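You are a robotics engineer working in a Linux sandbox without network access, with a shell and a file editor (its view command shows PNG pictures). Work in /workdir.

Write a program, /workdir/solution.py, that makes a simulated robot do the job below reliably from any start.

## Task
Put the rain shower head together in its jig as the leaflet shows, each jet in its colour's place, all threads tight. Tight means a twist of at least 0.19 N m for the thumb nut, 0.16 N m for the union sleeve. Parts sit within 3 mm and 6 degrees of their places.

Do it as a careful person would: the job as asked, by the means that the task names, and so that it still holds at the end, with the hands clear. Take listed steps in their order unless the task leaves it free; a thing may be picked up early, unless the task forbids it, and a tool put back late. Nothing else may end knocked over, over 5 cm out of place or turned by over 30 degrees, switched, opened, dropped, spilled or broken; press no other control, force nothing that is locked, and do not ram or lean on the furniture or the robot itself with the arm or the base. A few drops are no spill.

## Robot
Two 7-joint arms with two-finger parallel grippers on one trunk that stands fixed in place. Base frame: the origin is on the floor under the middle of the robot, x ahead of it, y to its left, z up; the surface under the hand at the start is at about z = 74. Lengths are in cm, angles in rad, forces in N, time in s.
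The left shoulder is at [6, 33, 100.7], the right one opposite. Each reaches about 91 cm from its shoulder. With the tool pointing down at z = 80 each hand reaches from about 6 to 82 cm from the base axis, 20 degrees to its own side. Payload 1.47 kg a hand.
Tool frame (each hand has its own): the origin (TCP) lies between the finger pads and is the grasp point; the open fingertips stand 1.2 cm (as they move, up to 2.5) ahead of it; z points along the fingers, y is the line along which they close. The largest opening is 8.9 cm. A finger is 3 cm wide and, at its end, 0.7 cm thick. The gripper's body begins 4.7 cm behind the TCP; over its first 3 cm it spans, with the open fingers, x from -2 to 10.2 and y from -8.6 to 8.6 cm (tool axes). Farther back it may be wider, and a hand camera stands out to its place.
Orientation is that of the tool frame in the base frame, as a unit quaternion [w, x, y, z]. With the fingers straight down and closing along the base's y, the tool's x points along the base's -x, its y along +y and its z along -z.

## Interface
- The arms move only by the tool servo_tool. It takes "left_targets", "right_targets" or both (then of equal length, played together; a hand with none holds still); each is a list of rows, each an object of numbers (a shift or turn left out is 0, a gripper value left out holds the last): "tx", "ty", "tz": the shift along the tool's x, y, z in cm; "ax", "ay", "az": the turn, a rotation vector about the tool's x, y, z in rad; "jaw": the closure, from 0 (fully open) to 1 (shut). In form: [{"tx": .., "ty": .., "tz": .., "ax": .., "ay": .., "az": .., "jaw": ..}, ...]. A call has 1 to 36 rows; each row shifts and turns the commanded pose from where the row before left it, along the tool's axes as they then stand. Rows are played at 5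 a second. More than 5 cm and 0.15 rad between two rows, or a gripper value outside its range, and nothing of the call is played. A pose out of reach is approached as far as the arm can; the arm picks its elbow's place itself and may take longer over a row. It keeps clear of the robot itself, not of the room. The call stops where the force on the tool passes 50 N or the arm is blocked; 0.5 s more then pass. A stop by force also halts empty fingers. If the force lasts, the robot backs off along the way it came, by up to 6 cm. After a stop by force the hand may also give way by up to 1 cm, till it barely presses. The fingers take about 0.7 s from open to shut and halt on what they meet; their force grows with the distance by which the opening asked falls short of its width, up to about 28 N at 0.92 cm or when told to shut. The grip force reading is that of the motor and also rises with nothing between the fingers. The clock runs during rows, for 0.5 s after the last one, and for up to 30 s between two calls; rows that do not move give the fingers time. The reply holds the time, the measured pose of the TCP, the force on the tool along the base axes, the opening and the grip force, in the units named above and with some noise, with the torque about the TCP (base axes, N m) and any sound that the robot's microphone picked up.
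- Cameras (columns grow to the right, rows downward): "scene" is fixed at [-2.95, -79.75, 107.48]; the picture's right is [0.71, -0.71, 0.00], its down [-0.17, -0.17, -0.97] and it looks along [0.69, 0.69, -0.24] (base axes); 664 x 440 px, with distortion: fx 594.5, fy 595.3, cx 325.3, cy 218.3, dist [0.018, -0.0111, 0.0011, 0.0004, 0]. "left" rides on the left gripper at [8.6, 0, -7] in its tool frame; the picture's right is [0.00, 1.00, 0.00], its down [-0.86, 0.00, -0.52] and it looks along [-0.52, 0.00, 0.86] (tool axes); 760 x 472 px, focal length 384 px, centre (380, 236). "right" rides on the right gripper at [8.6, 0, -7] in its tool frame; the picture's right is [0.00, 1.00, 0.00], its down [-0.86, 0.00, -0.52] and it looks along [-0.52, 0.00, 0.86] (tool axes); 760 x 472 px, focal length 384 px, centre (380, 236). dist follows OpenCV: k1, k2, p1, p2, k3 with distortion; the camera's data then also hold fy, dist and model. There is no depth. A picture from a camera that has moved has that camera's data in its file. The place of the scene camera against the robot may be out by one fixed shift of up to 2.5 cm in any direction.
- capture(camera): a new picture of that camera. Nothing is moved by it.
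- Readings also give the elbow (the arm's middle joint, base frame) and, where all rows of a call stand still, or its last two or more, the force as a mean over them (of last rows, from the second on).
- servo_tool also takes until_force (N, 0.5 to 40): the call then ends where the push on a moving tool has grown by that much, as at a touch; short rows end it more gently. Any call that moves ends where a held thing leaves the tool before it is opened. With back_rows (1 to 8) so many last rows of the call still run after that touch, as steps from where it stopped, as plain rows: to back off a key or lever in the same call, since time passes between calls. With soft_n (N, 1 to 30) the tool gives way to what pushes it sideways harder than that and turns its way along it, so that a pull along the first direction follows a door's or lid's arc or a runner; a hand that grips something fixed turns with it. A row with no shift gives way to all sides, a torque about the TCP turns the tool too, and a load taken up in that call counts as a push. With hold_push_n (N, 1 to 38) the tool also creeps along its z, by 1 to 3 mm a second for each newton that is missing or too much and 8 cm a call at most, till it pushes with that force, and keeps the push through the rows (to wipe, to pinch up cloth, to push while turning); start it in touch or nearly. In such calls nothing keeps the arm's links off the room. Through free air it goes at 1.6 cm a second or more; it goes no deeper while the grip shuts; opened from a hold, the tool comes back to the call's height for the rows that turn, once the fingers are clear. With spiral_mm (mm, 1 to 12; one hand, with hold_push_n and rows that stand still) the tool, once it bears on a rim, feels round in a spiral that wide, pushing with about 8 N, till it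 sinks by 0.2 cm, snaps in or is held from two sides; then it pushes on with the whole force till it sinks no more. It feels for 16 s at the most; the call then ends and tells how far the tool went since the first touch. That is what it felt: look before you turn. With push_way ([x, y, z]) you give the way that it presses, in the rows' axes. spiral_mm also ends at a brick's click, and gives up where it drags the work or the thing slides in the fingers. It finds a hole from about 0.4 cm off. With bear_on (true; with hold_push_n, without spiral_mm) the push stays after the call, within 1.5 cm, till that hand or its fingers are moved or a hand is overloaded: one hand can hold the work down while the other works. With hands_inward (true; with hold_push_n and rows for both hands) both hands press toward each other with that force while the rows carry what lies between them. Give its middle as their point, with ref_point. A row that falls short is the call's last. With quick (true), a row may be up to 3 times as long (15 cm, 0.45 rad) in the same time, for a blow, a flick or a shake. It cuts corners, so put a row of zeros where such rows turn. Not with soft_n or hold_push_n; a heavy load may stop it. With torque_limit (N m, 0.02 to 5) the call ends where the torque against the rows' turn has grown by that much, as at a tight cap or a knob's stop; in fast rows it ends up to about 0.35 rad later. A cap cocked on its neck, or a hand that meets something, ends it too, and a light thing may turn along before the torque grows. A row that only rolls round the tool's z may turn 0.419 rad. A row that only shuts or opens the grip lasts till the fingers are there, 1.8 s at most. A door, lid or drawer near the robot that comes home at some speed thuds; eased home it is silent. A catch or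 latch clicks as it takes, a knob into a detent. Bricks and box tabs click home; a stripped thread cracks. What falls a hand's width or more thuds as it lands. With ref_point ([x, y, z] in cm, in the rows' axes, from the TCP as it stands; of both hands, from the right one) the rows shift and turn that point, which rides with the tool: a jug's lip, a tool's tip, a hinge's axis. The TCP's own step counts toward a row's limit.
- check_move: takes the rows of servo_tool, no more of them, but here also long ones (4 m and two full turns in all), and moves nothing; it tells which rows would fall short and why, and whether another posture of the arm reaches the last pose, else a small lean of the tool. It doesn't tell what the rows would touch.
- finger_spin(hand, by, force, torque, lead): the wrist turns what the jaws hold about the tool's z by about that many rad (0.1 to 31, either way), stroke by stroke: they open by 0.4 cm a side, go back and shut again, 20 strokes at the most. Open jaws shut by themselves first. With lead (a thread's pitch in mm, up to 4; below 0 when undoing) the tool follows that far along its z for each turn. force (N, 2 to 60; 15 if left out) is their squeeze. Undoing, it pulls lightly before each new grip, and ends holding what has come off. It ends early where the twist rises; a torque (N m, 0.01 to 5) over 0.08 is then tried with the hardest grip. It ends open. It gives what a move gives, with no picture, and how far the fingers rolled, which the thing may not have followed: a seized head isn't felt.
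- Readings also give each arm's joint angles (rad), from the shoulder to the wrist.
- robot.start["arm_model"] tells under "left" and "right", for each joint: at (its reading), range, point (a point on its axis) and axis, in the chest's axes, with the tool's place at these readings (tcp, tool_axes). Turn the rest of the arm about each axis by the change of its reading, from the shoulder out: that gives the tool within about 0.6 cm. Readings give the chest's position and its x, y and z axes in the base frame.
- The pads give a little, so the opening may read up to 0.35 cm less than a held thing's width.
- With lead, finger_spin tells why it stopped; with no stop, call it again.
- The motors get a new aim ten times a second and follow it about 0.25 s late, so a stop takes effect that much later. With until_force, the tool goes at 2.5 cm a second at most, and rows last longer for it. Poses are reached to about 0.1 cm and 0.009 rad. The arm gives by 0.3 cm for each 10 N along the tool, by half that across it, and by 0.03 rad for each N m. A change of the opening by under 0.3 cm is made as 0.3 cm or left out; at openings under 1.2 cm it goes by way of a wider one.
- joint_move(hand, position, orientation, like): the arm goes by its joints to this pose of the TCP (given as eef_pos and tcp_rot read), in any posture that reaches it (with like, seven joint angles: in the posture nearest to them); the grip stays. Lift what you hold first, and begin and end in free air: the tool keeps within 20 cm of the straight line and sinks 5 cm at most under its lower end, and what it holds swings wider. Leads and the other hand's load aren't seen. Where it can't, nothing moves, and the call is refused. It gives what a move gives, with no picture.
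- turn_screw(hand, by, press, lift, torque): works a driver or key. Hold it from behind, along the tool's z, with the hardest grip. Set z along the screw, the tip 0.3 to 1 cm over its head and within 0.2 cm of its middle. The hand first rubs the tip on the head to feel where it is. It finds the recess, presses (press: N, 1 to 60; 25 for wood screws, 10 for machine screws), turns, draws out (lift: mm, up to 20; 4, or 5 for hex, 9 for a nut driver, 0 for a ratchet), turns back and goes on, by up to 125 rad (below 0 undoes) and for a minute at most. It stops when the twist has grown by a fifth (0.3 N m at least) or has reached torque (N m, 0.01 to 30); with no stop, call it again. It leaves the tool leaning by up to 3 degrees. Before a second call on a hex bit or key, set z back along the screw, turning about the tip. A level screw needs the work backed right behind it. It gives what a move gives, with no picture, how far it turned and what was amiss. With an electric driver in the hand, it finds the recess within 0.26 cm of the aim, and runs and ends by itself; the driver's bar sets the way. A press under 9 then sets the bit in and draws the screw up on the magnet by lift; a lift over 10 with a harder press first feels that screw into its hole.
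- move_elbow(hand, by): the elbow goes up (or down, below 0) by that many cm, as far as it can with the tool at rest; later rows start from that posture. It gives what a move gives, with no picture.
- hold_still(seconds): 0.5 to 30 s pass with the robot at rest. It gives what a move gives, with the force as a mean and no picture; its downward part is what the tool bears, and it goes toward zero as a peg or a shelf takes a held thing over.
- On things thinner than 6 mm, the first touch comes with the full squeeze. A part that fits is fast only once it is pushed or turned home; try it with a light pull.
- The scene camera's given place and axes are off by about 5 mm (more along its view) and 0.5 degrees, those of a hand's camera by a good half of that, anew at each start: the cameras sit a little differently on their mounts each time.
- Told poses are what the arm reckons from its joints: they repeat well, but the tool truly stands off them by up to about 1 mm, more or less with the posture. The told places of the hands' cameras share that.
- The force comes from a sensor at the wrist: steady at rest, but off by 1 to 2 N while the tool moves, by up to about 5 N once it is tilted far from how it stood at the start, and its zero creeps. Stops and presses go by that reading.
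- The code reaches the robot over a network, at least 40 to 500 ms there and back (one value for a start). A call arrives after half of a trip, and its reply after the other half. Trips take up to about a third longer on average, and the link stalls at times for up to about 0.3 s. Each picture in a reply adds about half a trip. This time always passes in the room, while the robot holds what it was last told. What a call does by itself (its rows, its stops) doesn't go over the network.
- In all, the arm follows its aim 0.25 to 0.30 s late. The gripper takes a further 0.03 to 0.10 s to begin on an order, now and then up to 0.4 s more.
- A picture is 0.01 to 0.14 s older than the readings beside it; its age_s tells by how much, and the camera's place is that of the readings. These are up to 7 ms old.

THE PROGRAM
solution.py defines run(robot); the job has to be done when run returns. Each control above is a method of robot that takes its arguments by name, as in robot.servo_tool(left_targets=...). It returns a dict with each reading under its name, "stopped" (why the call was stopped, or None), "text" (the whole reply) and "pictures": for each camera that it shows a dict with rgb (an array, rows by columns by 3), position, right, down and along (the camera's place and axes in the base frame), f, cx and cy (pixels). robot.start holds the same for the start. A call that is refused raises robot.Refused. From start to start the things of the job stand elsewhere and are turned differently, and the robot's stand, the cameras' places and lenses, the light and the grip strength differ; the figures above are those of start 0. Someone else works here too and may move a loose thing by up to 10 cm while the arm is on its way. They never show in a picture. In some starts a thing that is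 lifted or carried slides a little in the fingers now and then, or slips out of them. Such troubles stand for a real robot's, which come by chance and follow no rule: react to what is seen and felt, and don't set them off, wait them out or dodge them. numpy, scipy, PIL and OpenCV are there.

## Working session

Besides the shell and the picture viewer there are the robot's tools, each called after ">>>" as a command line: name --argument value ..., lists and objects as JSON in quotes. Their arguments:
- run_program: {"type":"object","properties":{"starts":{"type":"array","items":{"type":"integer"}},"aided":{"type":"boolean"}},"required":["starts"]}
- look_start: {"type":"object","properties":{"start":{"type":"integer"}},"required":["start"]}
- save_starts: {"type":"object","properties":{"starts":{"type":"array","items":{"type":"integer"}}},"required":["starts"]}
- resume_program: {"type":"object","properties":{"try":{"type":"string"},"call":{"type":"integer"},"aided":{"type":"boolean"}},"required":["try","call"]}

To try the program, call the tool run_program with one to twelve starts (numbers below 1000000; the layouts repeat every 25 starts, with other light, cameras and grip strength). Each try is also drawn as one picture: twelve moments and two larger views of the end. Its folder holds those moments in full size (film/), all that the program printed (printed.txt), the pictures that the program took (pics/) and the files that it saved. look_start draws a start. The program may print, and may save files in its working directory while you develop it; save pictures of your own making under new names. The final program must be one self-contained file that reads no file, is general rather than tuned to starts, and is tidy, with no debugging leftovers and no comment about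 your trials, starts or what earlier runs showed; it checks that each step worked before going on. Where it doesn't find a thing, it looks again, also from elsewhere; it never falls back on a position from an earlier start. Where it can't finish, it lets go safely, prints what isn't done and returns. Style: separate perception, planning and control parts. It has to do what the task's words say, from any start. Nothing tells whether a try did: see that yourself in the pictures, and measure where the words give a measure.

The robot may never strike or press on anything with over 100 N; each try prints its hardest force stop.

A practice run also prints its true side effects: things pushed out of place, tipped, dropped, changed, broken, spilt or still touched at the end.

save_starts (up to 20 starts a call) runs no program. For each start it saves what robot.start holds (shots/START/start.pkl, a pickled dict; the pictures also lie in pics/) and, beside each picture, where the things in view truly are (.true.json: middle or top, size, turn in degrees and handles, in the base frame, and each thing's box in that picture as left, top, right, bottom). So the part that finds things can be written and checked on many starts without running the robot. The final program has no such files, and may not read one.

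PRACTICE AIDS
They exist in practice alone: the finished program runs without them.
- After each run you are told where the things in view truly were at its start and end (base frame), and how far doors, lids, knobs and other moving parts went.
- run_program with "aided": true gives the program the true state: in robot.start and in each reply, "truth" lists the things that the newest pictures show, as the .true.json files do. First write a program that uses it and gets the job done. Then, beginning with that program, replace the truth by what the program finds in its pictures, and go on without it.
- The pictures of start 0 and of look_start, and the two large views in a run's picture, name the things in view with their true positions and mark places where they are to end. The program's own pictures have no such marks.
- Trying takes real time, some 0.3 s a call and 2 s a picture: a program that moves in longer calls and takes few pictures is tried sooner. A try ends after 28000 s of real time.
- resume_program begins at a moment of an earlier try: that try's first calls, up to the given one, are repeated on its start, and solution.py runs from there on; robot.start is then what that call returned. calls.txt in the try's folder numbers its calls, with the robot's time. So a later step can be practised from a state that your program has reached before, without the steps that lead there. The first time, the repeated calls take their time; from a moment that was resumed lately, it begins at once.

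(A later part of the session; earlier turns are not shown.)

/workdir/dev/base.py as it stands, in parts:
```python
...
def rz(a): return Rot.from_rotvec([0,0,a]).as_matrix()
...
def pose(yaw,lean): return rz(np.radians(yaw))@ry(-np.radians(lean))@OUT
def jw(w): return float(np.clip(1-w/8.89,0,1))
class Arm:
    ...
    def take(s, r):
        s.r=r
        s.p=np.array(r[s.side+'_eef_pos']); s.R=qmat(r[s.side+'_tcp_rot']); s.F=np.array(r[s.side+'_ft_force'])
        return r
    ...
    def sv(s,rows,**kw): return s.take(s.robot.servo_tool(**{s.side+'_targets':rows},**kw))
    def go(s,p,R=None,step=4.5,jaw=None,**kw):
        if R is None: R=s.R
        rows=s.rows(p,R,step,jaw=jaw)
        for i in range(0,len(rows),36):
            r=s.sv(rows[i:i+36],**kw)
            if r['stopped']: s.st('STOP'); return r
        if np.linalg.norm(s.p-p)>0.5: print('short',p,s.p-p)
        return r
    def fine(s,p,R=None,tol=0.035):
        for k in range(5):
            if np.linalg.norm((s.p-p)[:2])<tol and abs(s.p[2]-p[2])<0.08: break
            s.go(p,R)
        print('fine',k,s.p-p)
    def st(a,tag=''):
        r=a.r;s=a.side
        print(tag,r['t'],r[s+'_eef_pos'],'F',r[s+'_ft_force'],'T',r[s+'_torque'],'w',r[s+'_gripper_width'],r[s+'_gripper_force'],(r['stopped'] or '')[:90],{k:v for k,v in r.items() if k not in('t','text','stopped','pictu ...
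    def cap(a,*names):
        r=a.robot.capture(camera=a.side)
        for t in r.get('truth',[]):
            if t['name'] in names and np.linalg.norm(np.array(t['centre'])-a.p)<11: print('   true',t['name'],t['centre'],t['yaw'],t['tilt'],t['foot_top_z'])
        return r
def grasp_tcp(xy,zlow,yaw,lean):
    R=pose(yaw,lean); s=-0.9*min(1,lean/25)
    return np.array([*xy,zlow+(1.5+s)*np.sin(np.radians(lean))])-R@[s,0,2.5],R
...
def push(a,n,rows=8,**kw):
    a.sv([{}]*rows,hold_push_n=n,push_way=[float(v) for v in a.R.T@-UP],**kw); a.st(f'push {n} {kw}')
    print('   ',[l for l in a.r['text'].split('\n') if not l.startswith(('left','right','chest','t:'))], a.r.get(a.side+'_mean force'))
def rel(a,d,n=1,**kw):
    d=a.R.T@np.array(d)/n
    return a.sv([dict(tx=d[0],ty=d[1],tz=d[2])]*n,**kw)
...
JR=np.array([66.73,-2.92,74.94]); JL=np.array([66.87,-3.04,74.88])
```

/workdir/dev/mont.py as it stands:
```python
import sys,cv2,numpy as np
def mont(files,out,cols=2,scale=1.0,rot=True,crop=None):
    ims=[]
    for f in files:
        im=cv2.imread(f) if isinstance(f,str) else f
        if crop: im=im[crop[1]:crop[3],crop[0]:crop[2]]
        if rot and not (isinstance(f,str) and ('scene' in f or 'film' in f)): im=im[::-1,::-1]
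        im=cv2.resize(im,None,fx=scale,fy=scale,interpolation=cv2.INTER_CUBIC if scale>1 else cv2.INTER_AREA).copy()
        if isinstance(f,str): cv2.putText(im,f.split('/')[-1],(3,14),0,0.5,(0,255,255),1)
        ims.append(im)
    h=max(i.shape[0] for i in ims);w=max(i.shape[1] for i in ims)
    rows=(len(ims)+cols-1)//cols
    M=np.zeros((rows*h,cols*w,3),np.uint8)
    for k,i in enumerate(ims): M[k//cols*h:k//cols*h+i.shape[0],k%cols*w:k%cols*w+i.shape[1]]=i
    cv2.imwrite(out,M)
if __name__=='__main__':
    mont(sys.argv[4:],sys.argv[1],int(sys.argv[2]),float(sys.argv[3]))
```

View /workdir/pics/a.png

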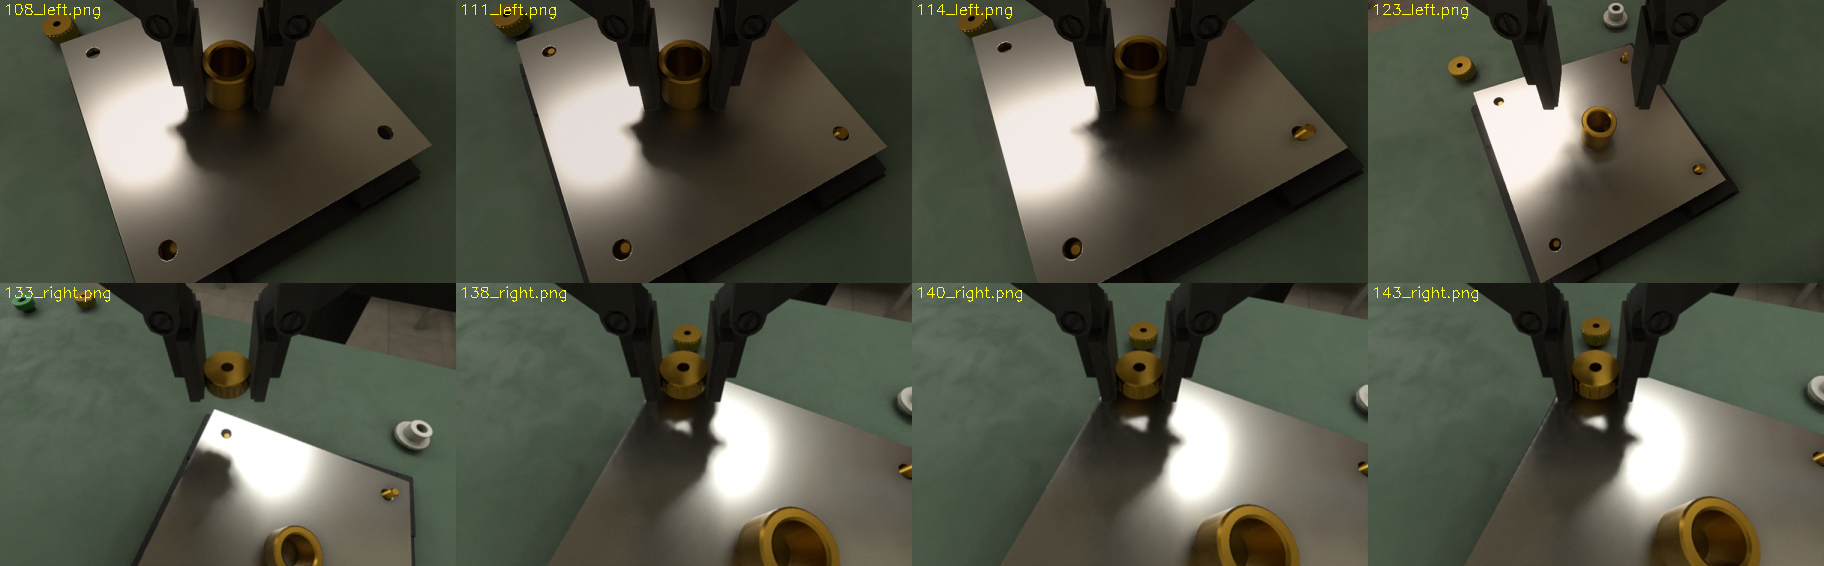

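```bash
cd /workdir; awk '$2>75 && $2<84 || $2>108 && $2<125' runs/006_start0/calls.txt | tr '\n' ';'; 
cat dev/base.py > solution.py; cat >> solution.py <<'EOF'
import sys
def run(robot):
    sys.stdout=open('log.txt','w',buffering=1)
    a=Arm(robot,'right');a.st()
    for k in range(5): rel(a,UP*0.3); a.st('pull')
    a.cap('seal frame'); push(a,2)
    a.cap('seal frame')
    a.sv([{'jaw':jw(0.8)}]); a.st();a.cap('seal frame')
    a.sv([{'jaw':jw(1.4)}]); a.st();a.cap('seal frame')
    for k in range(4): rel(a,UP*0.5); a.st('up');a.cap('seal frame')
EOF
sed -i "s/'left joints','right joints'/'left joints','right joints','stopped in'/" dev/base.py solution.py; awk '$2>121 && $2<122' runs/006_start0/calls.txt
```

```text
41 76.3 s servo_tool;42 76.6 s capture;43 78.1 s servo_tool;44 79.1 s servo_tool;45 80.2 s servo_tool;46 81.3 s servo_tool;47 81.6 s capture;62 111.6 s servo_tool;63 114.0 s servo_tool;64 117.3 s servo_tool;65 118.5 s servo_tool;66 119.5 s servo_tool;67 120.6 s servo_tool;68 121.7 s servo_tool;69 122.0 s capture;70 124.7 s servo_tool;68 121.7 s servo_tool
```

>>> resume_program --try "006_start0" --call 68 --aided true

```text
start 0: the program ran to its end; ended at 142 s after 20 calls; force stops 0; side effects: none; picture: runs/007_start0/film.png
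truly, at the start (base frame, cm): rain jet middle [47.2, 32.6, 75.0], turned -116.0 degrees; mist jet middle [47.0, 2.6, 75.0], turned 56.0 degrees; rain jet middle [52.9, -0.2, 75.0], turned -140.0 degrees; mist jet middle [52.8, 6.8, 75.0], turned 92.0 degrees; massage jet middle [46.2, 20.0, 75.0], turned 33.0 degrees; mist jet middle [52.0, 18.3, 75.0], turned -176.0 degrees; rain jet middle [56.9, 29.4, 75.0], turned -160.0 degrees; mist jet middle [60.8, 42.0, 75.0], turned -113.0 degrees; rain jet middle [53.3, 23.7, 75.0], turned 150.0 degrees; seal frame middle [67.2, -24.9, 74.8], turned -94.0 degrees; back cover middle [69.6, 21.3, 75.9], turned 93.0 degrees; flow limiter middle [49.1, -43.5, 74.8], turned -130.0 degrees; ball joint middle [79.3, -22.9, 76.3], turned -105.0 degrees; inlet filter middle [57.2, -54.3, 75.0], turned -144.0 degrees; thumb nut middle [45.3, -36.3, 74.8], turned -9.0 degrees; thumb nut middle [48.5, -30.9, 74.8], turned -112.0 degrees
truly, at the end (base frame, cm): rain jet middle [47.2, 32.6, 75.0], turned -116.0 degrees; mist jet middle [66.7, -7.0, 75.5], turned 53.0 degrees; rain jet middle [70.9, -7.0, 75.5], turned -128.0 degrees; mist jet middle [52.8, 6.8, 75.0], turned 92.0 degrees; massage jet middle [46.2, 20.0, 75.0], turned 33.0 degrees; mist jet middle [52.0, 18.3, 75.0], turned -176.0 degrees; rain jet middle [56.9, 29.4, 75.0], turned -160.0 degrees; mist jet middle [60.8, 42.0, 75.0], turned -113.0 degrees; rain jet middle [53.3, 23.7, 75.0], turned 150.0 degrees; seal frame middle [66.7, -3.7, 75.9], turned -90.0 degrees; back cover middle [69.6, 21.3, 75.9], turned 93.0 degrees; flow limiter middle [49.1, -43.5, 74.8], turned -130.0 degrees; ball joint middle [79.3, -22.9, 76.3], turned -105.0 degrees; inlet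 filter middle [57.2, -54.3, 75.0], turned -144.0 degrees; thumb nut middle [45.3, -36.3, 74.8], turned -9.0 degrees; thumb nut middle [48.5, -30.9, 74.8], turned -112.0 degrees
```

```bash
cd /workdir; D=$(ls -d runs/* | tail -1); echo $D; cut -c1-230 $D/log.txt; python3 -c "
import sys,glob;sys.path.insert(0,'dev')
from mont import mont
mont(sorted(glob.glob('$D/pics/*right.png'))[-8:],'pics/a.png',4,1.2,True,(230,150,530,472))"
```

```text
runs/007_start0
 121.7 [66.59, -10.1, 78.28] F [3.7, 1.5, 7.4] T [0.04, -0.43, -0.08] w 0.39 25.4  {'arm_model': {'left': {'at': [0.67771, -0.30857, -0.26407, 2.16578, -0.08255, 1.27549, -2.69147], 'range': [[-3.05433, 3.05433], [-2.02458, 2.0594
pull 122.8 [66.46, -10.18, 78.3] F [2.8, 1.4, 5.5] T [0.06, -0.14, -0.16] w 0.39 25.4  
pull 123.8 [66.42, -10.2, 78.3] F [6.7, 3.0, -0.2] T [0.09, -0.41, -0.17] w 0.39 25.8  
pull 124.9 [66.42, -10.19, 78.39] F [7.4, 2.4, -3.4] T [0.07, -0.51, -0.2] w 0.39 26.0  
pull 126.0 [66.36, -10.21, 78.68] F [7.1, 1.8, -3.3] T [0.08, -0.44, -0.18] w 0.39 25.9  
pull 127.1 [66.33, -10.27, 78.96] F [6.1, 1.9, -3.4] T [0.05, -0.4, -0.17] w 0.39 25.3  
   true seal frame [66.6, -3.0, 76.3] -90.0 3 [75.0, 77.6]
push 2 {} 130.1 [66.35, -10.29, 78.82] F [4.6, 0.2, 1.2] T [0.03, -0.03, -0.15] w 0.39 25.4  
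    [] [4.52, 0.35, 0.93]
   true seal frame [66.6, -3.1, 76.2] -90.0 3 [75.0, 77.4]
 133.0 [66.38, -10.39, 78.73] F [-0.6, -2.4, -1.2] T [-0.04, -0.04, -0.01] w 0.83 1.0  
   true seal frame [66.6, -3.3, 75.9] -90.0 1 [75.0, 76.7]
 134.6 [66.4, -10.3, 78.79] F [-0.4, -0.8, 0.0] T [-0.05, -0.04, -0.01] w 1.43 0.2  
   true seal frame [66.6, -3.6, 75.8] -90.0 1 [75.0, 76.7]
up 136.2 [66.19, -10.34, 79.09] F [-0.1, -2.0, -0.9] T [-0.03, -0.06, 0.02] w 1.48 1.3  
   true seal frame [66.7, -3.6, 75.8] -90.0 1 [75.0, 76.7]
up 137.8 [66.19, -10.21, 79.73] F [-0.4, 0.1, -0.5] T [-0.02, -0.06, 0.01] w 1.43 0.0  
   true seal frame [66.7, -3.7, 75.9] -90.0 1 [75.0, 76.7]
up 139.4 [66.16, -10.25, 80.17] F [-0.4, -0.1, -0.3] T [0.01, -0.05, -0.01] w 1.43 0.0  
   true seal frame [66.7, -3.7, 75.9] -90.0 1 [75.0, 76.7]
up 141.1 [66.18, -10.27, 80.72] F [-0.2, -0.1, -0.4] T [0.02, -0.04, 0.01] w 1.43 0.1  
   true seal frame [66.7, -3.7, 75.9] -90.0 1 [75.0, 76.7]
```

View /workdir/pics/a.png

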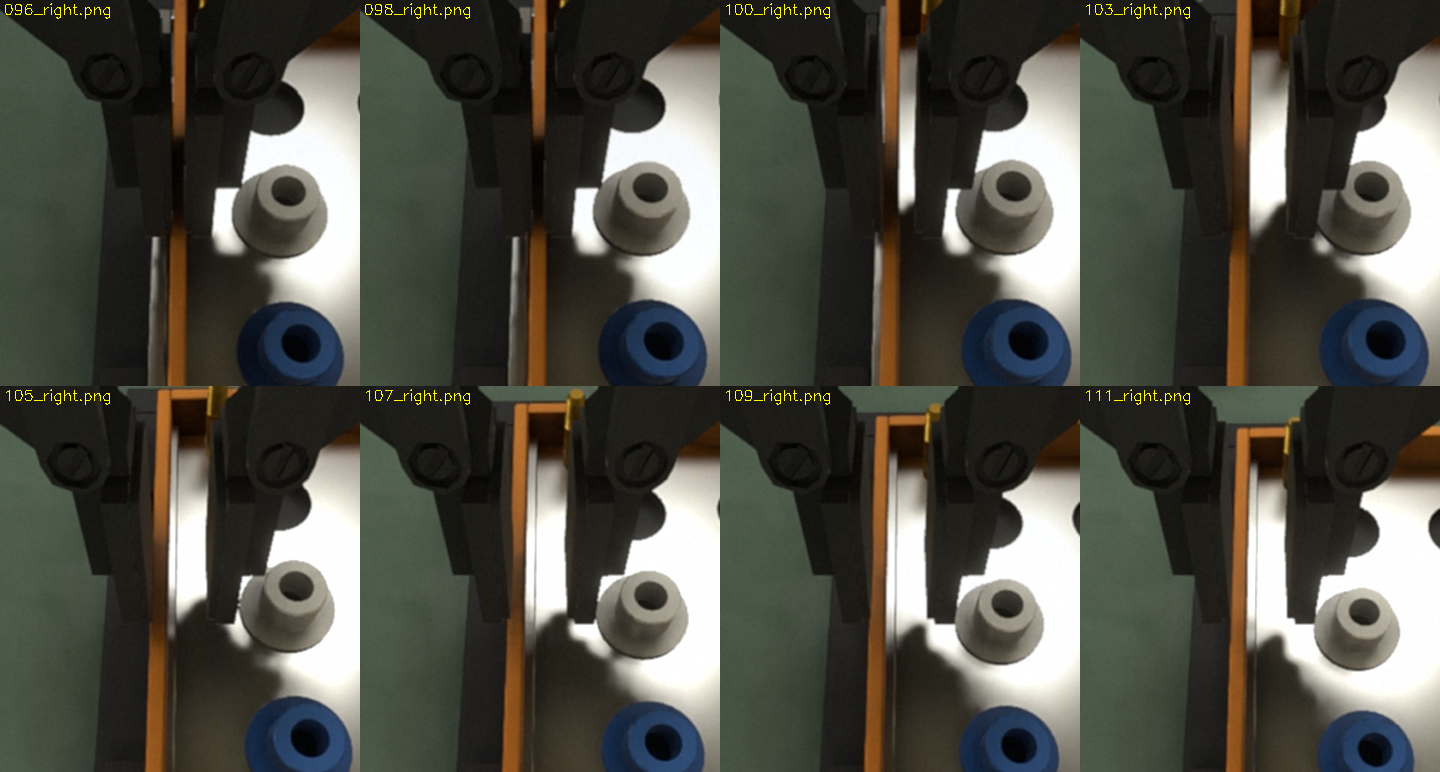

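```bash
cd /workdir; sed -i "s/'pictures','truth')/'pictures','truth','arm_model')/" dev/base.py
cat dev/base.py > solution.py; cat >> solution.py <<'EOF'
import sys
def run(robot):
    sys.stdout=open('log.txt','w',buffering=1)
    a=Arm(robot,'right');a.st(); Q=pose(0,10)
    p=np.array([66.64,-10.13,78.32])
    for dz in (0.6,0.4,0.2): a.go(p+UP*dz,Q,0.2); a.st()
    a.cap('seal frame','mist jet')
    a.sv([{'jaw':jw(1.4)}]); a.st();a.cap('seal frame','mist jet')
    a.take(robot.hold_still(seconds=3)); a.st();a.cap('seal frame','mist jet')
    rel(a,UP*2,3); a.st('up');a.cap('seal frame','mist jet')
    a.go([63,-2.9,85],pose(0,30),jaw=0);a.cap('seal frame','mist jet')
    a.go([66,-14,80],pose(-90,0),jaw=0);a.cap('seal frame','mist jet')
EOF
```

```text
(no output)
```

>>> resume_program --try "006_start0" --call 61 --aided true

```text
start 0: the program ran to its end; ended at 128 s after 14 calls; force stops 0; side effects: none; picture: runs/008_start0/film.png
truly, at the start (base frame, cm): rain jet middle [47.2, 32.6, 75.0], turned -116.0 degrees; mist jet middle [47.0, 2.6, 75.0], turned 56.0 degrees; rain jet middle [52.9, -0.2, 75.0], turned -140.0 degrees; mist jet middle [52.8, 6.8, 75.0], turned 92.0 degrees; massage jet middle [46.2, 20.0, 75.0], turned 33.0 degrees; mist jet middle [52.0, 18.3, 75.0], turned -176.0 degrees; rain jet middle [56.9, 29.4, 75.0], turned -160.0 degrees; mist jet middle [60.8, 42.0, 75.0], turned -113.0 degrees; rain jet middle [53.3, 23.7, 75.0], turned 150.0 degrees; seal frame middle [67.2, -24.9, 74.8], turned -94.0 degrees; back cover middle [69.6, 21.3, 75.9], turned 93.0 degrees; flow limiter middle [49.1, -43.5, 74.8], turned -130.0 degrees; ball joint middle [79.3, -22.9, 76.3], turned -105.0 degrees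; inlet filter middle [57.2, -54.3, 75.0], turned -144.0 degrees; thumb nut middle [45.3, -36.3, 74.8], turned -9.0 degrees; thumb nut middle [48.5, -30.9, 74.8], turned -112.0 degrees
truly, at the end (base frame, cm): rain jet middle [47.2, 32.6, 75.0], turned -116.0 degrees; mist jet middle [66.7, -7.0, 75.5], turned 53.0 degrees; rain jet middle [71.0, -7.0, 75.5], turned -128.0 degrees; mist jet middle [52.8, 6.8, 75.0], turned 92.0 degrees; massage jet middle [46.2, 20.0, 75.0], turned 33.0 degrees; mist jet middle [52.0, 18.3, 75.0], turned -176.0 degrees; rain jet middle [56.9, 29.4, 75.0], turned -160.0 degrees; mist jet middle [60.8, 42.0, 75.0], turned -113.0 degrees; rain jet middle [53.3, 23.7, 75.0], turned 150.0 degrees; seal frame middle [66.7, -3.7, 75.8], turned -90.0 degrees; back cover middle [69.6, 21.3, 75.9], turned 93.0 degrees; flow limiter middle [49.1, -43.5, 74.8], turned -130.0 degrees; ball joint middle [79.3, -22.9, 76.3], turned -105.0 degrees; inlet filter middle [57.2, -54.3, 75.0], turned -144.0 degrees; thumb nut middle [45.3, -36.3, 74.8], turned -9.0 degrees; thumb nut middle [48.5, -30.9, 74.8], turned -112.0 degrees
```

```bash
cd /workdir; D=$(ls -d runs/* | tail -1); echo $D; cut -c1-230 $D/log.txt; python3 dev/mont.py pics/a.png 2 1 $(ls $D/pics/*.png | tail -n 2)
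```

```text
runs/008_start0
 108.0 [66.67, -10.1, 79.25] F [-0.2, 0.1, -0.9] T [-0.05, -0.04, 0.01] w 0.36 25.4  
 109.4 [66.6, -10.17, 78.96] F [1.1, 0.0, -0.1] T [0.03, -0.04, -0.16] w 0.39 25.4  
 110.7 [66.69, -10.14, 78.68] F [0.1, -0.3, -0.5] T [-0.03, -0.05, -0.01] w 0.36 25.6  
 111.9 [66.62, -10.05, 78.56] F [1.1, 1.0, -0.2] T [0.05, -0.02, -0.1] w 0.39 25.7  
   true mist jet [66.8, -7.2, 75.5] 53.0 0 [74.4, 76.5]
   true seal frame [66.7, -2.8, 75.9] -90.0 1 [75.0, 76.8]
 113.7 [66.6, -10.18, 78.48] F [-0.4, -1.6, -0.9] T [-0.02, -0.02, -0.01] w 1.43 0.8  
   true mist jet [66.8, -7.2, 75.5] 53.0 0 [74.4, 76.5]
   true seal frame [66.8, -3.4, 75.8] -90.0 1 [75.0, 76.7]
 118.1 [66.57, -10.12, 78.51] F [0.4, -1.6, -0.1] T [-0.06, -0.06, -0.02] w 1.43 0.9  
   true mist jet [66.8, -7.2, 75.5] 53.0 0 [74.4, 76.5]
   true seal frame [66.8, -3.4, 75.9] -90.0 1 [75.0, 76.7]
up 120.1 [66.63, -10.06, 80.54] F [0.0, 0.2, -0.6] T [-0.02, -0.03, 0.0] w 1.4 0.1  
   true mist jet [66.7, -7.0, 75.5] 53.0 0 [74.4, 76.5]
   true seal frame [66.7, -3.7, 75.8] -90.0 1 [74.9, 76.7]
   true mist jet [66.7, -7.0, 75.5] 53.0 0 [74.4, 76.5]
   true seal frame [66.7, -3.7, 75.8] -90.0 1 [74.9, 76.7]
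   true mist jet [66.7, -7.0, 75.5] 53.0 0 [74.4, 76.5]
```

View /workdir/pics/a.png

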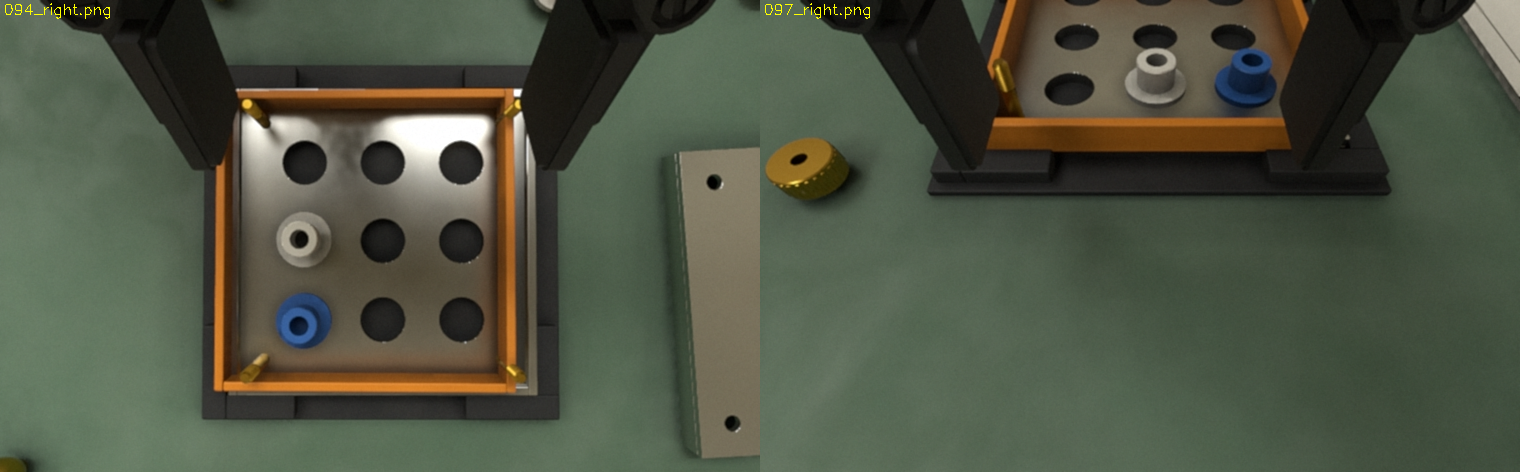

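```bash
cd /workdir; 
cat dev/base.py > solution.py; cat >> solution.py <<'EOF'
import sys
def show(a):
    r=a.robot.capture(camera=a.side); T={t['name']:t for t in r['truth'] if np.linalg.norm(np.array(t['centre'])-a.p)<10}
    s=T.get('seal frame',{}); 
    print(a.p,'F',a.r['right_mean force'],'T',a.r['right_torque'],s.get('centre'),s.get('yaw'),s.get('tilt'),s.get('foot_top_z'),T['mist jet']['centre'])
def run(robot):
    sys.stdout=open('log.txt','w',buffering=1)
    a=Arm(robot,'right');a.st(); Q=pose(0,10)
    p=np.array([66.72,-10.23,78.32])
    a.fine(p+UP*0.9,Q)
    def mv(d):
        d=a.R.T@np.array(d); a.sv([dict(tx=d[0],ty=d[1],tz=d[2]),{},{},{}]); show(a)
    for k in range(4): mv([0,0,-0.2])
    print('y-')
    for k in range(6): mv([0,-0.15,0])
    print('y+')
    for k in range(10): mv([0,0.18,0])
    print('back')
    mv([0,-0.9,0])
    for k in range(4): mv([0.2,0,0])
    for k in range(6): mv([-0.25,0,0])
EOF
```

```text
(no output)
```

>>> resume_program --try "006_start0" --call 61 --aided true

```text
start 0: the program ran to its end; ended at 182 s after 67 calls; force stops 0; side effects: rh frame is still touched; picture: runs/009_start0/film.png
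truly, at the start (base frame, cm): rain jet middle [47.2, 32.6, 75.0], turned -116.0 degrees; mist jet middle [47.0, 2.6, 75.0], turned 56.0 degrees; rain jet middle [52.9, -0.2, 75.0], turned -140.0 degrees; mist jet middle [52.8, 6.8, 75.0], turned 92.0 degrees; massage jet middle [46.2, 20.0, 75.0], turned 33.0 degrees; mist jet middle [52.0, 18.3, 75.0], turned -176.0 degrees; rain jet middle [56.9, 29.4, 75.0], turned -160.0 degrees; mist jet middle [60.8, 42.0, 75.0], turned -113.0 degrees; rain jet middle [53.3, 23.7, 75.0], turned 150.0 degrees; seal frame middle [67.2, -24.9, 74.8], turned -94.0 degrees; back cover middle [69.6, 21.3, 75.9], turned 93.0 degrees; flow limiter middle [49.1, -43.5, 74.8], turned -130.0 degrees; ball joint middle [79.3, -22.9, 76.3], turned -105.0 degrees; inlet filter middle [57.2, -54.3, 75.0], turned -144.0 degrees; thumb nut middle [45.3, -36.3, 74.8], turned -9.0 degrees; thumb nut middle [48.5, -30.9, 74.8], turned -112.0 degrees
truly, at the end (base frame, cm): rain jet middle [47.2, 32.6, 75.0], turned -116.0 degrees; mist jet middle [66.7, -7.1, 75.5], turned 53.0 degrees; rain jet middle [70.9, -7.1, 75.5], turned -128.0 degrees; mist jet middle [52.8, 6.8, 75.0], turned 92.0 degrees; massage jet middle [46.2, 20.0, 75.0], turned 33.0 degrees; mist jet middle [52.0, 18.3, 75.0], turned -176.0 degrees; rain jet middle [56.9, 29.4, 75.0], turned -160.0 degrees; mist jet middle [60.8, 42.0, 75.0], turned -113.0 degrees; rain jet middle [53.3, 23.7, 75.0], turned 150.0 degrees; seal frame middle [66.7, -3.0, 76.0], turned -91.0 degrees; back cover middle [69.6, 21.3, 75.9], turned 93.0 degrees; flow limiter middle [49.1, -43.5, 74.8], turned -130.0 degrees; ball joint middle [79.3, -22.9, 76.3], turned -105.0 degrees; inlet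 filter middle [57.2, -54.3, 75.0], turned -144.0 degrees; thumb nut middle [45.3, -36.3, 74.8], turned -9.0 degrees; thumb nut middle [48.5, -30.9, 74.8], turned -112.0 degrees
```

```bash
cd /workdir; D=$(ls -d runs/* | tail -1); echo $D; cut -c1-230 $D/log.txt | tr -d ','
```

```text
runs/009_start0
 108.0 [66.67 -10.1 79.25] F [-0.2 0.1 -0.9] T [-0.05 -0.04 0.01] w 0.36 25.4  
fine 4 [-0.06 -0.01 -0.06]
[ 66.7  -10.22  79.03] F [-0.3 -0.02 -0.87] T [-0.03 -0.04 0.03] [66.8 -3.0 76.4] -90.0 1 [75.4 77.3] [66.8 -7.2 75.5]
[ 66.71 -10.23  78.82] F [-0.21 0.0 -0.83] T [-0.04 -0.05 0.02] [66.9 -3.0 76.1] -90.0 1 [75.2 77.1] [66.8 -7.2 75.5]
[ 66.71 -10.21  78.6 ] F [-0.16 0.03 -0.87] T [-0.04 -0.04 0.02] [66.9 -3.0 75.9] -90.0 1 [75.0 76.8] [66.8 -7.2 75.5]
[ 66.71 -10.24  78.41] F [0.18 -0.16 -0.13] T [0.01 -0.01 -0.01] [66.9 -3.0 75.8] -90.0 0 [75.0 76.6] [66.8 -7.2 75.5]
y-
[ 66.69 -10.36  78.39] F [-0.33 0.3 -0.28] T [-0.01 0.02 0.0] [66.8 -3.1 75.8] -90.0 0 [75.0 76.6] [66.8 -7.2 75.5]
[ 66.69 -10.41  78.39] F [0.04 2.14 -0.49] T [0.03 -0.03 -0.03] [66.8 -3.1 75.8] -90.0 0 [75.0 76.6] [66.8 -7.2 75.5]
[ 66.68 -10.48  78.41] F [0.5 3.53 -0.7] T [0.04 -0.05 -0.01] [66.8 -3.2 75.8] -90.0 0 [75.0 76.7] [66.8 -7.2 75.5]
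[ 66.67 -10.5   78.41] F [0.87 4.37 -0.83] T [0.06 -0.05 -0.01] [66.8 -3.2 75.9] -90.0 0 [75.0 76.7] [66.7 -7.3 75.5]
[ 66.64 -10.51  78.42] F [1.46 5.78 -1.22] T [0.12 -0.07 -0.03] [66.7 -3.2 75.9] -90.0 1 [75.0 76.8] [66.7 -7.3 75.5]
[ 66.6  -10.5   78.44] F [0.86 7.5 -1.27] T [0.18 -0.08 -0.06] [66.7 -3.2 75.9] -90.0 1 [75.0 76.9] [66.7 -7.3 75.5]
y+
[ 66.6  -10.49  78.44] F [-0.15 5.14 -0.68] T [0.1 -0.07 -0.03] [66.7 -3.2 75.9] -90.0 1 [75.0 76.8] [66.7 -7.3 75.5]
[ 66.6  -10.48  78.44] F [-0.78 3.72 -0.33] T [0.05 -0.06 -0.02] [66.7 -3.2 75.9] -90.0 1 [75.0 76.8] [66.7 -7.3 75.5]
[ 66.63 -10.47  78.42] F [-1.33 2.4 -0.08] T [0.02 -0.03 0.01] [66.8 -3.2 75.9] -90.0 0 [75.0 76.7] [66.7 -7.3 75.5]
[ 66.7  -10.44  78.42] F [-0.69 0.48 -0.46] T [-0.04 -0.03 0.02] [66.8 -3.2 75.8] -90.0 0 [75.0 76.6] [66.7 -7.3 75.5]
[ 66.64 -10.2   78.39] F [-0.23 -0.22 -0.23] T [-0.02 0.01 0.03] [66.8 -3.0 75.8] -90.0 0 [75.0 76.6] [66.7 -7.3 75.5]
[ 66.69 -10.01  78.4 ] F [-0.26 -0.2 -0.41] T [0.0 -0.01 0.02] [66.8 -2.8 75.8] -90.0 0 [75.0 76.6] [66.7 -7.3 75.5]
[66.67 -9.9  78.4 ] F [0.01 -1.29 -0.17] T [-0.03 -0.07 0.07] [66.8 -2.6 75.8] -90.0 0 [75.0 76.6] [66.7 -7.3 75.5]
[66.67 -9.71 78.42] F [-0.34 -3.25 0.45] T [-0.06 -0.02 0.03] [66.8 -2.5 75.8] -90.0 0 [75.0 76.6] [66.7 -7.1 75.5]
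[66.71 -9.65 78.4 ] F [-0.13 -4.14 0.46] T [-0.08 -0.03 0.05] [66.8 -2.4 75.8] -90.0 0 [75.0 76.6] [66.8 -7.0 75.5]
[66.71 -9.64 78.39] F [0.47 -5.2 0.53] T [-0.09 0.0 0.07] [66.8 -2.4 75.8] -90.0 0 [75.0 76.6] [66.8 -7.0 75.5]
back
[ 66.67 -10.18  78.41] F [-0.18 0.08 -0.18] T [0.0 -0.03 0.02] [66.8 -2.9 75.8] -90.0 0 [75.0 76.6] [66.8 -7.0 75.5]
[ 66.8  -10.17  78.41] F [-2.8 -0.3 0.34] T [-0.03 -0.05 0.06] [66.9 -2.9 75.8] -90.0 0 [75.0 76.6] [66.8 -7.0 75.5]
[ 66.91 -10.19  78.41] F [-5.77 -1.2 1.55] T [-0.03 -0.02 0.13] [67.0 -2.9 75.8] -90.0 0 [75.0 76.6] [66.8 -7.1 75.5]
[ 66.92 -10.19  78.42] F [-11.18 -2.15 4.1] T [-0.05 -0.05 0.11] [67.0 -2.9 75.8] -90.0 0 [75.0 76.6] [66.8 -7.1 75.5]
[ 66.94 -10.18  78.4 ] F [-13.97 -2.71 4.97] T [-0.09 0.03 0.09] [67.0 -2.9 75.8] -90.0 0 [75.0 76.6] [66.8 -7.1 75.5]
[ 66.93 -10.17  78.39] F [-7.23 -1.31 2.68] T [-0.07 0.36 0.11] [67.0 -2.9 75.8] -90.0 0 [75.0 76.6] [66.8 -7.1 75.5]
[ 66.93 -10.17  78.39] F [-4.35 -0.76 1.01] T [-0.03 -0.03 0.13] [67.0 -2.9 75.8] -90.0 0 [75.0 76.6] [66.8 -7.1 75.5]
[ 66.72 -10.18  78.4 ] F [0.02 0.01 -0.55] T [-0.04 0.01 -0.01] [66.9 -2.9 75.8] -90.0 0 [75.0 76.6] [66.8 -7.1 75.5]
[ 66.53 -10.22  78.44] F [2.48 0.18 -0.1] T [0.01 -0.04 -0.08] [66.7 -2.9 75.8] -90.0 0 [75.0 76.7] [66.7 -7.1 75.5]
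[ 66.47 -10.2   78.51] F [5.73 0.62 -0.84] T [0.03 -0.19 -0.1] [66.7 -3.0 75.9] -91.0 1 [75.0 76.8] [66.7 -7.1 75.5]
[ 66.44 -10.2   78.59] F [9.31 0.7 -1.77] T [0.02 -0.38 -0.08] [66.7 -3.0 76.0] -91.0 1 [75.0 77.0] [66.7 -7.1 75.5]
```

```bash
cd /workdir; sed -n '60,76p' runs/009_start0/calls.txt | tr '\n' ';'
cat dev/base.py > solution.py; cat >> solution.py <<'EOF'
import sys
def show(a):
    r=a.robot.capture(camera=a.side); T={t['name']:t for t in r['truth'] if np.linalg.norm(np.array(t['centre'])-JR)<10}
    s=T.get('seal frame',{}); 
    print(a.p,'F',a.F,'T',a.r['right_torque'],a.r['right_gripper_width'],s.get('centre'),s.get('yaw'),s.get('tilt'),s.get('foot_top_z'),s.get('size'),T.get('mist jet',{}).get('centre'))
    return s
def run(robot):
    sys.stdout=open('log.txt','w',buffering=1)
    a=Arm(robot,'right');a.st(); Q=pose(0,10)
    a.sv([{'jaw':jw(1.4)}]); show(a)
    rel(a,UP*4,4); s=show(a)
    for yaw,side,dy in ((0,1,0),(0,-1,0.15),(90,1,0)):
        print('grip',yaw,side)
        c=np.array(s['centre']); d=(rz(np.radians(yaw))@[0,7.25*side,0])[:2]
        p,Q=grasp_tcp(c[:2]+d,75.7,yaw,10 if yaw==0 else 0)
        a.go(p+UP*4,Q); a.go(p+UP*1,Q,1); a.go(p,Q,0.5); a.sv([{'jaw':1}]); show(a); off=a.p-c
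        a.go(p+UP*1.5,Q,0.5); s=show(a); off=a.p-s['centre']
        p=np.array([66.8,-2.95+dy,75.8])+off
        a.fine(p+UP*0.8,Q); a.go(p+UP*0.4,Q,0.2); show(a); a.go(p+UP*0.05,Q,0.2); show(a)
        a.sv([{'jaw':jw(1.4)}]); show(a)
        rel(a,UP*4,4); s=show(a)
EOF
```

```text
60 106.9 s servo_tool;61 108.0 s servo_tool;62 109.2 s servo_tool;63 110.3 s servo_tool;64 111.3 s servo_tool;65 112.5 s servo_tool;66 113.5 s servo_tool;67 115.2 s servo_tool;68 115.6 s capture;69 117.5 s servo_tool;70 117.8 s capture;71 119.7 s servo_tool;72 120.0 s capture;73 121.8 s servo_tool;74 122.2 s capture;75 124.0 s servo_tool;76 124.4 s capture;
```

>>> resume_program --try "009_start0" --call 74 --aided true

```text
start 0: the program ran to its end; ended at 203 s after 64 calls; force stops 0; side effects: none; picture: runs/010_start0/film.png
truly, at the start (base frame, cm): rain jet middle [47.2, 32.6, 75.0], turned -116.0 degrees; mist jet middle [47.0, 2.6, 75.0], turned 56.0 degrees; rain jet middle [52.9, -0.2, 75.0], turned -140.0 degrees; mist jet middle [52.8, 6.8, 75.0], turned 92.0 degrees; massage jet middle [46.2, 20.0, 75.0], turned 33.0 degrees; mist jet middle [52.0, 18.3, 75.0], turned -176.0 degrees; rain jet middle [56.9, 29.4, 75.0], turned -160.0 degrees; mist jet middle [60.8, 42.0, 75.0], turned -113.0 degrees; rain jet middle [53.3, 23.7, 75.0], turned 150.0 degrees; seal frame middle [67.2, -24.9, 74.8], turned -94.0 degrees; back cover middle [69.6, 21.3, 75.9], turned 93.0 degrees; flow limiter middle [49.1, -43.5, 74.8], turned -130.0 degrees; ball joint middle [79.3, -22.9, 76.3], turned -105.0 degrees; inlet filter middle [57.2, -54.3, 75.0], turned -144.0 degrees; thumb nut middle [45.3, -36.3, 74.8], turned -9.0 degrees; thumb nut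 middle [48.5, -30.9, 74.8], turned -112.0 degrees
truly, at the end (base frame, cm): rain jet middle [47.2, 32.6, 75.0], turned -116.0 degrees; mist jet middle [66.6, -7.1, 75.5], turned 55.0 degrees; rain jet middle [70.8, -7.1, 75.5], turned -116.0 degrees; mist jet middle [52.8, 6.8, 75.0], turned 92.0 degrees; massage jet middle [46.2, 20.0, 75.0], turned 33.0 degrees; mist jet middle [52.0, 18.3, 75.0], turned -176.0 degrees; rain jet middle [56.9, 29.4, 75.0], turned -160.0 degrees; mist jet middle [60.8, 42.0, 75.0], turned -113.0 degrees; rain jet middle [53.3, 23.7, 75.0], turned 150.0 degrees; seal frame middle [66.7, -3.0, 75.8], turned -90.0 degrees; back cover middle [69.6, 21.3, 75.9], turned 93.0 degrees; flow limiter middle [49.1, -43.5, 74.8], turned -130.0 degrees; ball joint middle [79.3, -22.9, 76.3], turned -105.0 degrees; inlet filter middle [57.2, -54.3, 75.0], turned -144.0 degrees; thumb nut middle [45.3, -36.3, 74.8], turned -9.0 degrees; thumb nut middle [48.5, -30.9, 74.8], turned -112.0 degrees
```

```bash
cd /workdir; D=$(ls -d runs/* | tail -1); echo $D; cut -c1-230 $D/log.txt | tr -d ','
```

```text
runs/010_start0
 122.2 [66.71 -10.23 78.4] F [0.1 -0.2 -0.2] T [0.01 -0.02 0.0] w 0.36 25.8  {'taken': ''}
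[ 66.69 -10.27  78.37] F [-0.6 -1.2 -0.3] T [-0.06 0.0 -0.01] 1.4 [66.9 -3.5 75.9] -90.0 1 [75.0 76.7] [14.9 14.9 1.6] [66.8 -7.2 75.5]
[ 66.69 -10.14  82.38] F [ 0.   0.  -0.5] T [0.0 -0.01 0.0] 1.4 [66.9 -3.7 75.8] -90.0 1 [75.0 76.7] [14.9 14.9 1.6] [66.8 -7.0 75.5]
grip 0 1
[66.88  2.99 78.35] F [-2.3 -6.9  0.9] T [-0.06 0.12 0.03] 0.44 [66.9 -3.5 75.8] -90.0 0 [75.0 76.7] [14.9 14.9 1.6] [66.8 -7.0 75.5]
short [66.82  3.55 79.92] [-0.06 -0.56 -1.07]
[66.76  2.99 78.85] F [  0.8  -9.7 -10.6] T [-0.19 -0.01 0.05] 0.39 [66.8 -3.5 76.3] -90.0 0 [75.5 77.2] [14.9 14.9 1.6] [66.7 -7.0 76.0]
short [66.76  3.54 79.15] [-0.01 -0.48 -0.21]
fine 4 [ 0.07 -0.14  0.44]
short [66.76  3.54 78.75] [ 0.2  -0.53  0.  ]
[66.96  3.01 78.75] F [-15.9 -37.4   7.2] T [-0.8 0.25 0.27] 0.44 [66.9 -3.5 76.3] -90.0 0 [75.4 77.1] [14.9 14.9 1.6] [66.7 -7.0 75.9]
short [66.76  3.54 78.4 ] [ 0.27 -0.53  0.31]
[67.03  3.01 78.71] F [-16.7 -44.8  12.5] T [-1.0 0.44 0.32] 0.44 [66.9 -3.5 76.3] -90.0 0 [75.4 77.1] [14.9 14.9 1.6] [66.8 -7.0 75.9]
[67.09  3.75 78.66] F [ -7.9 -32.9   6.9] T [-0.8 0.17 0.03] 2.0 [66.9 -3.5 76.1] -90.0 1 [75.1 77.0] [14.9 14.9 1.6] [66.8 -7.0 75.7]
[66.42  6.39 82.75] F [-0.1 -0.1 -0.3] T [0.0 -0.03 0.01] 1.4 [66.9 -3.6 75.8] -90.0 0 [75.0 76.7] [14.9 14.9 1.6] [66.8 -7.2 75.5]
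grip 0 -1
[ 66.88 -10.82  78.42] F [-0.1 -0.8  1.4] T [-0.05 0.03 0.09] 0.44 [66.9 -3.6 75.8] -90.0 0 [75.0 76.6] [14.9 14.9 1.6] [66.8 -7.2 75.5]
[ 66.65 -10.86  79.67] F [-0.7  1.1 -3.9] T [-0.08 0.11 0.0] 0.47 [66.9 -3.7 76.5] -91.0 5 [75.1 78.0] [14.9 14.9 1.6] [66.7 -7.3 76.4]
short [66.55 -9.96 79.77] [ 0.29 -0.63  0.16]
fine 4 [-0.01 -0.02  0.04]
[66.51 -9.93 79.31] F [-0.2  0.8 -0.5] T [0.06 -0.01 0.02] 0.44 [66.6 -2.7 76.6] -90.0 1 [75.5 77.6] [14.9 14.9 1.6] [66.8 -7.2 75.5]
[66.63 -9.96 79.09] F [-0.6  1.1 -0.5] T [-0.02 -0.02 0.09] 0.44 [66.7 -2.7 76.4] -90.0 1 [75.5 77.3] [14.9 14.9 1.6] [66.8 -7.2 75.5]
[66.52 -9.92 78.98] F [-0.1 -0.1 -0.2] T [0.01 -0.02 0.02] 1.4 [66.9 -3.0 75.8] -90.0 0 [75.0 76.6] [14.9 14.9 1.6] [66.8 -7.2 75.5]
[66.53 -9.93 83.06] F [ 0.   0.  -0.6] T [0.0 -0.02 0.01] 1.4 [66.9 -3.0 75.8] -90.0 0 [75.0 76.6] [14.9 14.9 1.6] [66.8 -7.2 75.5]
grip 90 1
[59.74 -3.03 78.16] F [ 1.9 -0.3 -0.2] T [-0.03 -0.06 -0.03] 0.44 [67.0 -3.0 75.8] -90.0 0 [75.0 76.6] [14.9 14.9 1.6] [66.6 -7.2 75.5]
[59.64 -3.03 79.6 ] F [ 3.1 -0.7 -1.3] T [-0.02 0.04 0.01] 0.44 [66.9 -3.0 77.1] -90.0 2 [76.0 78.1] [14.9 14.9 1.6] [66.6 -7.2 75.5]
fine 4 [-0.09  0.02 -0.08]
[59.66 -3.02 78.8 ] F [ 5.  -0.1 -1.6] T [-0.08 -0.06 0.04] 0.44 [66.9 -3.1 76.3] -90.0 1 [75.2 77.3] [14.9 14.9 1.6] [66.6 -7.2 75.5]
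[59.5  -2.95 78.3 ] F [ 4.9  0.7 -1.3] T [0.01 0.0 0.05] 0.44 [66.8 -3.0 75.9] -90.0 1 [75.0 76.8] [14.9 14.9 1.6] [66.6 -7.1 75.5]
[59.37 -2.93 78.29] F [-0.1  0.3 -0.5] T [-0.03 -0.01 0.01] 1.4 [66.7 -3.0 75.8] -90.0 0 [75.0 76.6] [14.9 14.9 1.6] [66.6 -7.1 75.5]
[59.43 -2.9  82.39] F [ 0.1  0.3 -0.4] T [-0.04 0.02 0.0] 1.4 [66.7 -3.0 75.8] -90.0 0 [75.0 76.6] [14.9 14.9 1.6] [66.6 -7.1 75.5]
```

```bash
cd /workdir; tail -1 runs/010_start0/calls.txt
cat dev/base.py > solution.py; cat >> solution.py <<'EOF'
import sys
def run(robot):
    sys.stdout=open('log.txt','w',buffering=1)
    a=Arm(robot,'right')
    def show(): print(a.p,'F',a.r['right_mean force'],'T',a.r['right_torque'],a.r['right_gripper_width'],a.r['right_gripper_force'])
    def mv(d):
        d=a.R.T@np.array(d); a.sv([dict(tx=d[0],ty=d[1],tz=d[2]),{},{},{}]); show()
    for w in (0.35,0.25,0.1,0):
        print('grip',w)
        p,Q=grasp_tcp([66.7,-10.2],75.7,0,10)
        a.go(p+UP*4,Q); a.go(p+UP*1,Q,1); a.go(p,Q,0.5); a.sv([{'jaw':jw(w)},{},{},{},{},{}]); show()
        mv([0,0,0.4]);mv([0,0,0.4]); a.cap('seal frame','mist jet')
        mv([0,-0.3,0]); mv([0,-0.3,0]); a.cap('seal frame','mist jet'); mv([0,0.6,0])
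        a.go(p+UP*0.1,Q,0.2)
        a.sv([{'jaw':jw(1.4)}])
        rel(a,UP*4,4); a.cap('seal frame','mist jet')
EOF
```

```text
138 203.0 s capture
```

>>> resume_program --try "010_start0" --call 138 --aided true

```text
start 0: the program ran to its end; ended at 291 s after 60 calls; force stops 0; side effects: none; picture: runs/011_start0/film.png
truly, at the start (base frame, cm): rain jet middle [47.2, 32.6, 75.0], turned -116.0 degrees; mist jet middle [47.0, 2.6, 75.0], turned 56.0 degrees; rain jet middle [52.9, -0.2, 75.0], turned -140.0 degrees; mist jet middle [52.8, 6.8, 75.0], turned 92.0 degrees; massage jet middle [46.2, 20.0, 75.0], turned 33.0 degrees; mist jet middle [52.0, 18.3, 75.0], turned -176.0 degrees; rain jet middle [56.9, 29.4, 75.0], turned -160.0 degrees; mist jet middle [60.8, 42.0, 75.0], turned -113.0 degrees; rain jet middle [53.3, 23.7, 75.0], turned 150.0 degrees; seal frame middle [67.2, -24.9, 74.8], turned -94.0 degrees; back cover middle [69.6, 21.3, 75.9], turned 93.0 degrees; flow limiter middle [49.1, -43.5, 74.8], turned -130.0 degrees; ball joint middle [79.3, -22.9, 76.3], turned -105.0 degrees; inlet filter middle [57.2, -54.3, 75.0], turned -144.0 degrees; thumb nut middle [45.3, -36.3, 74.8], turned -9.0 degrees; thumb nut middle [48.5, -30.9, 74.8], turned -112.0 degrees
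truly, at the end (base frame, cm): rain jet middle [47.2, 32.6, 75.0], turned -116.0 degrees; mist jet middle [66.6, -7.4, 75.5], turned 55.0 degrees; rain jet middle [70.8, -7.3, 75.5], turned -116.0 degrees; mist jet middle [52.8, 6.8, 75.0], turned 92.0 degrees; massage jet middle [46.2, 20.0, 75.0], turned 33.0 degrees; mist jet middle [52.0, 18.3, 75.0], turned -176.0 degrees; rain jet middle [56.9, 29.4, 75.0], turned -160.0 degrees; mist jet middle [60.8, 42.0, 75.0], turned -113.0 degrees; rain jet middle [53.3, 23.7, 75.0], turned 150.0 degrees; seal frame middle [66.7, -3.0, 75.8], turned -90.0 degrees; back cover middle [69.6, 21.3, 75.9], turned 93.0 degrees; flow limiter middle [49.1, -43.5, 74.8], turned -130.0 degrees; ball joint middle [79.3, -22.9, 76.3], turned -105.0 degrees; inlet filter middle [57.2, -54.3, 75.0], turned -144.0 degrees; thumb nut middle [45.3, -36.3, 74.8], turned -9.0 degrees; thumb nut middle [48.5, -30.9, 74.8], turned -112.0 degrees
```

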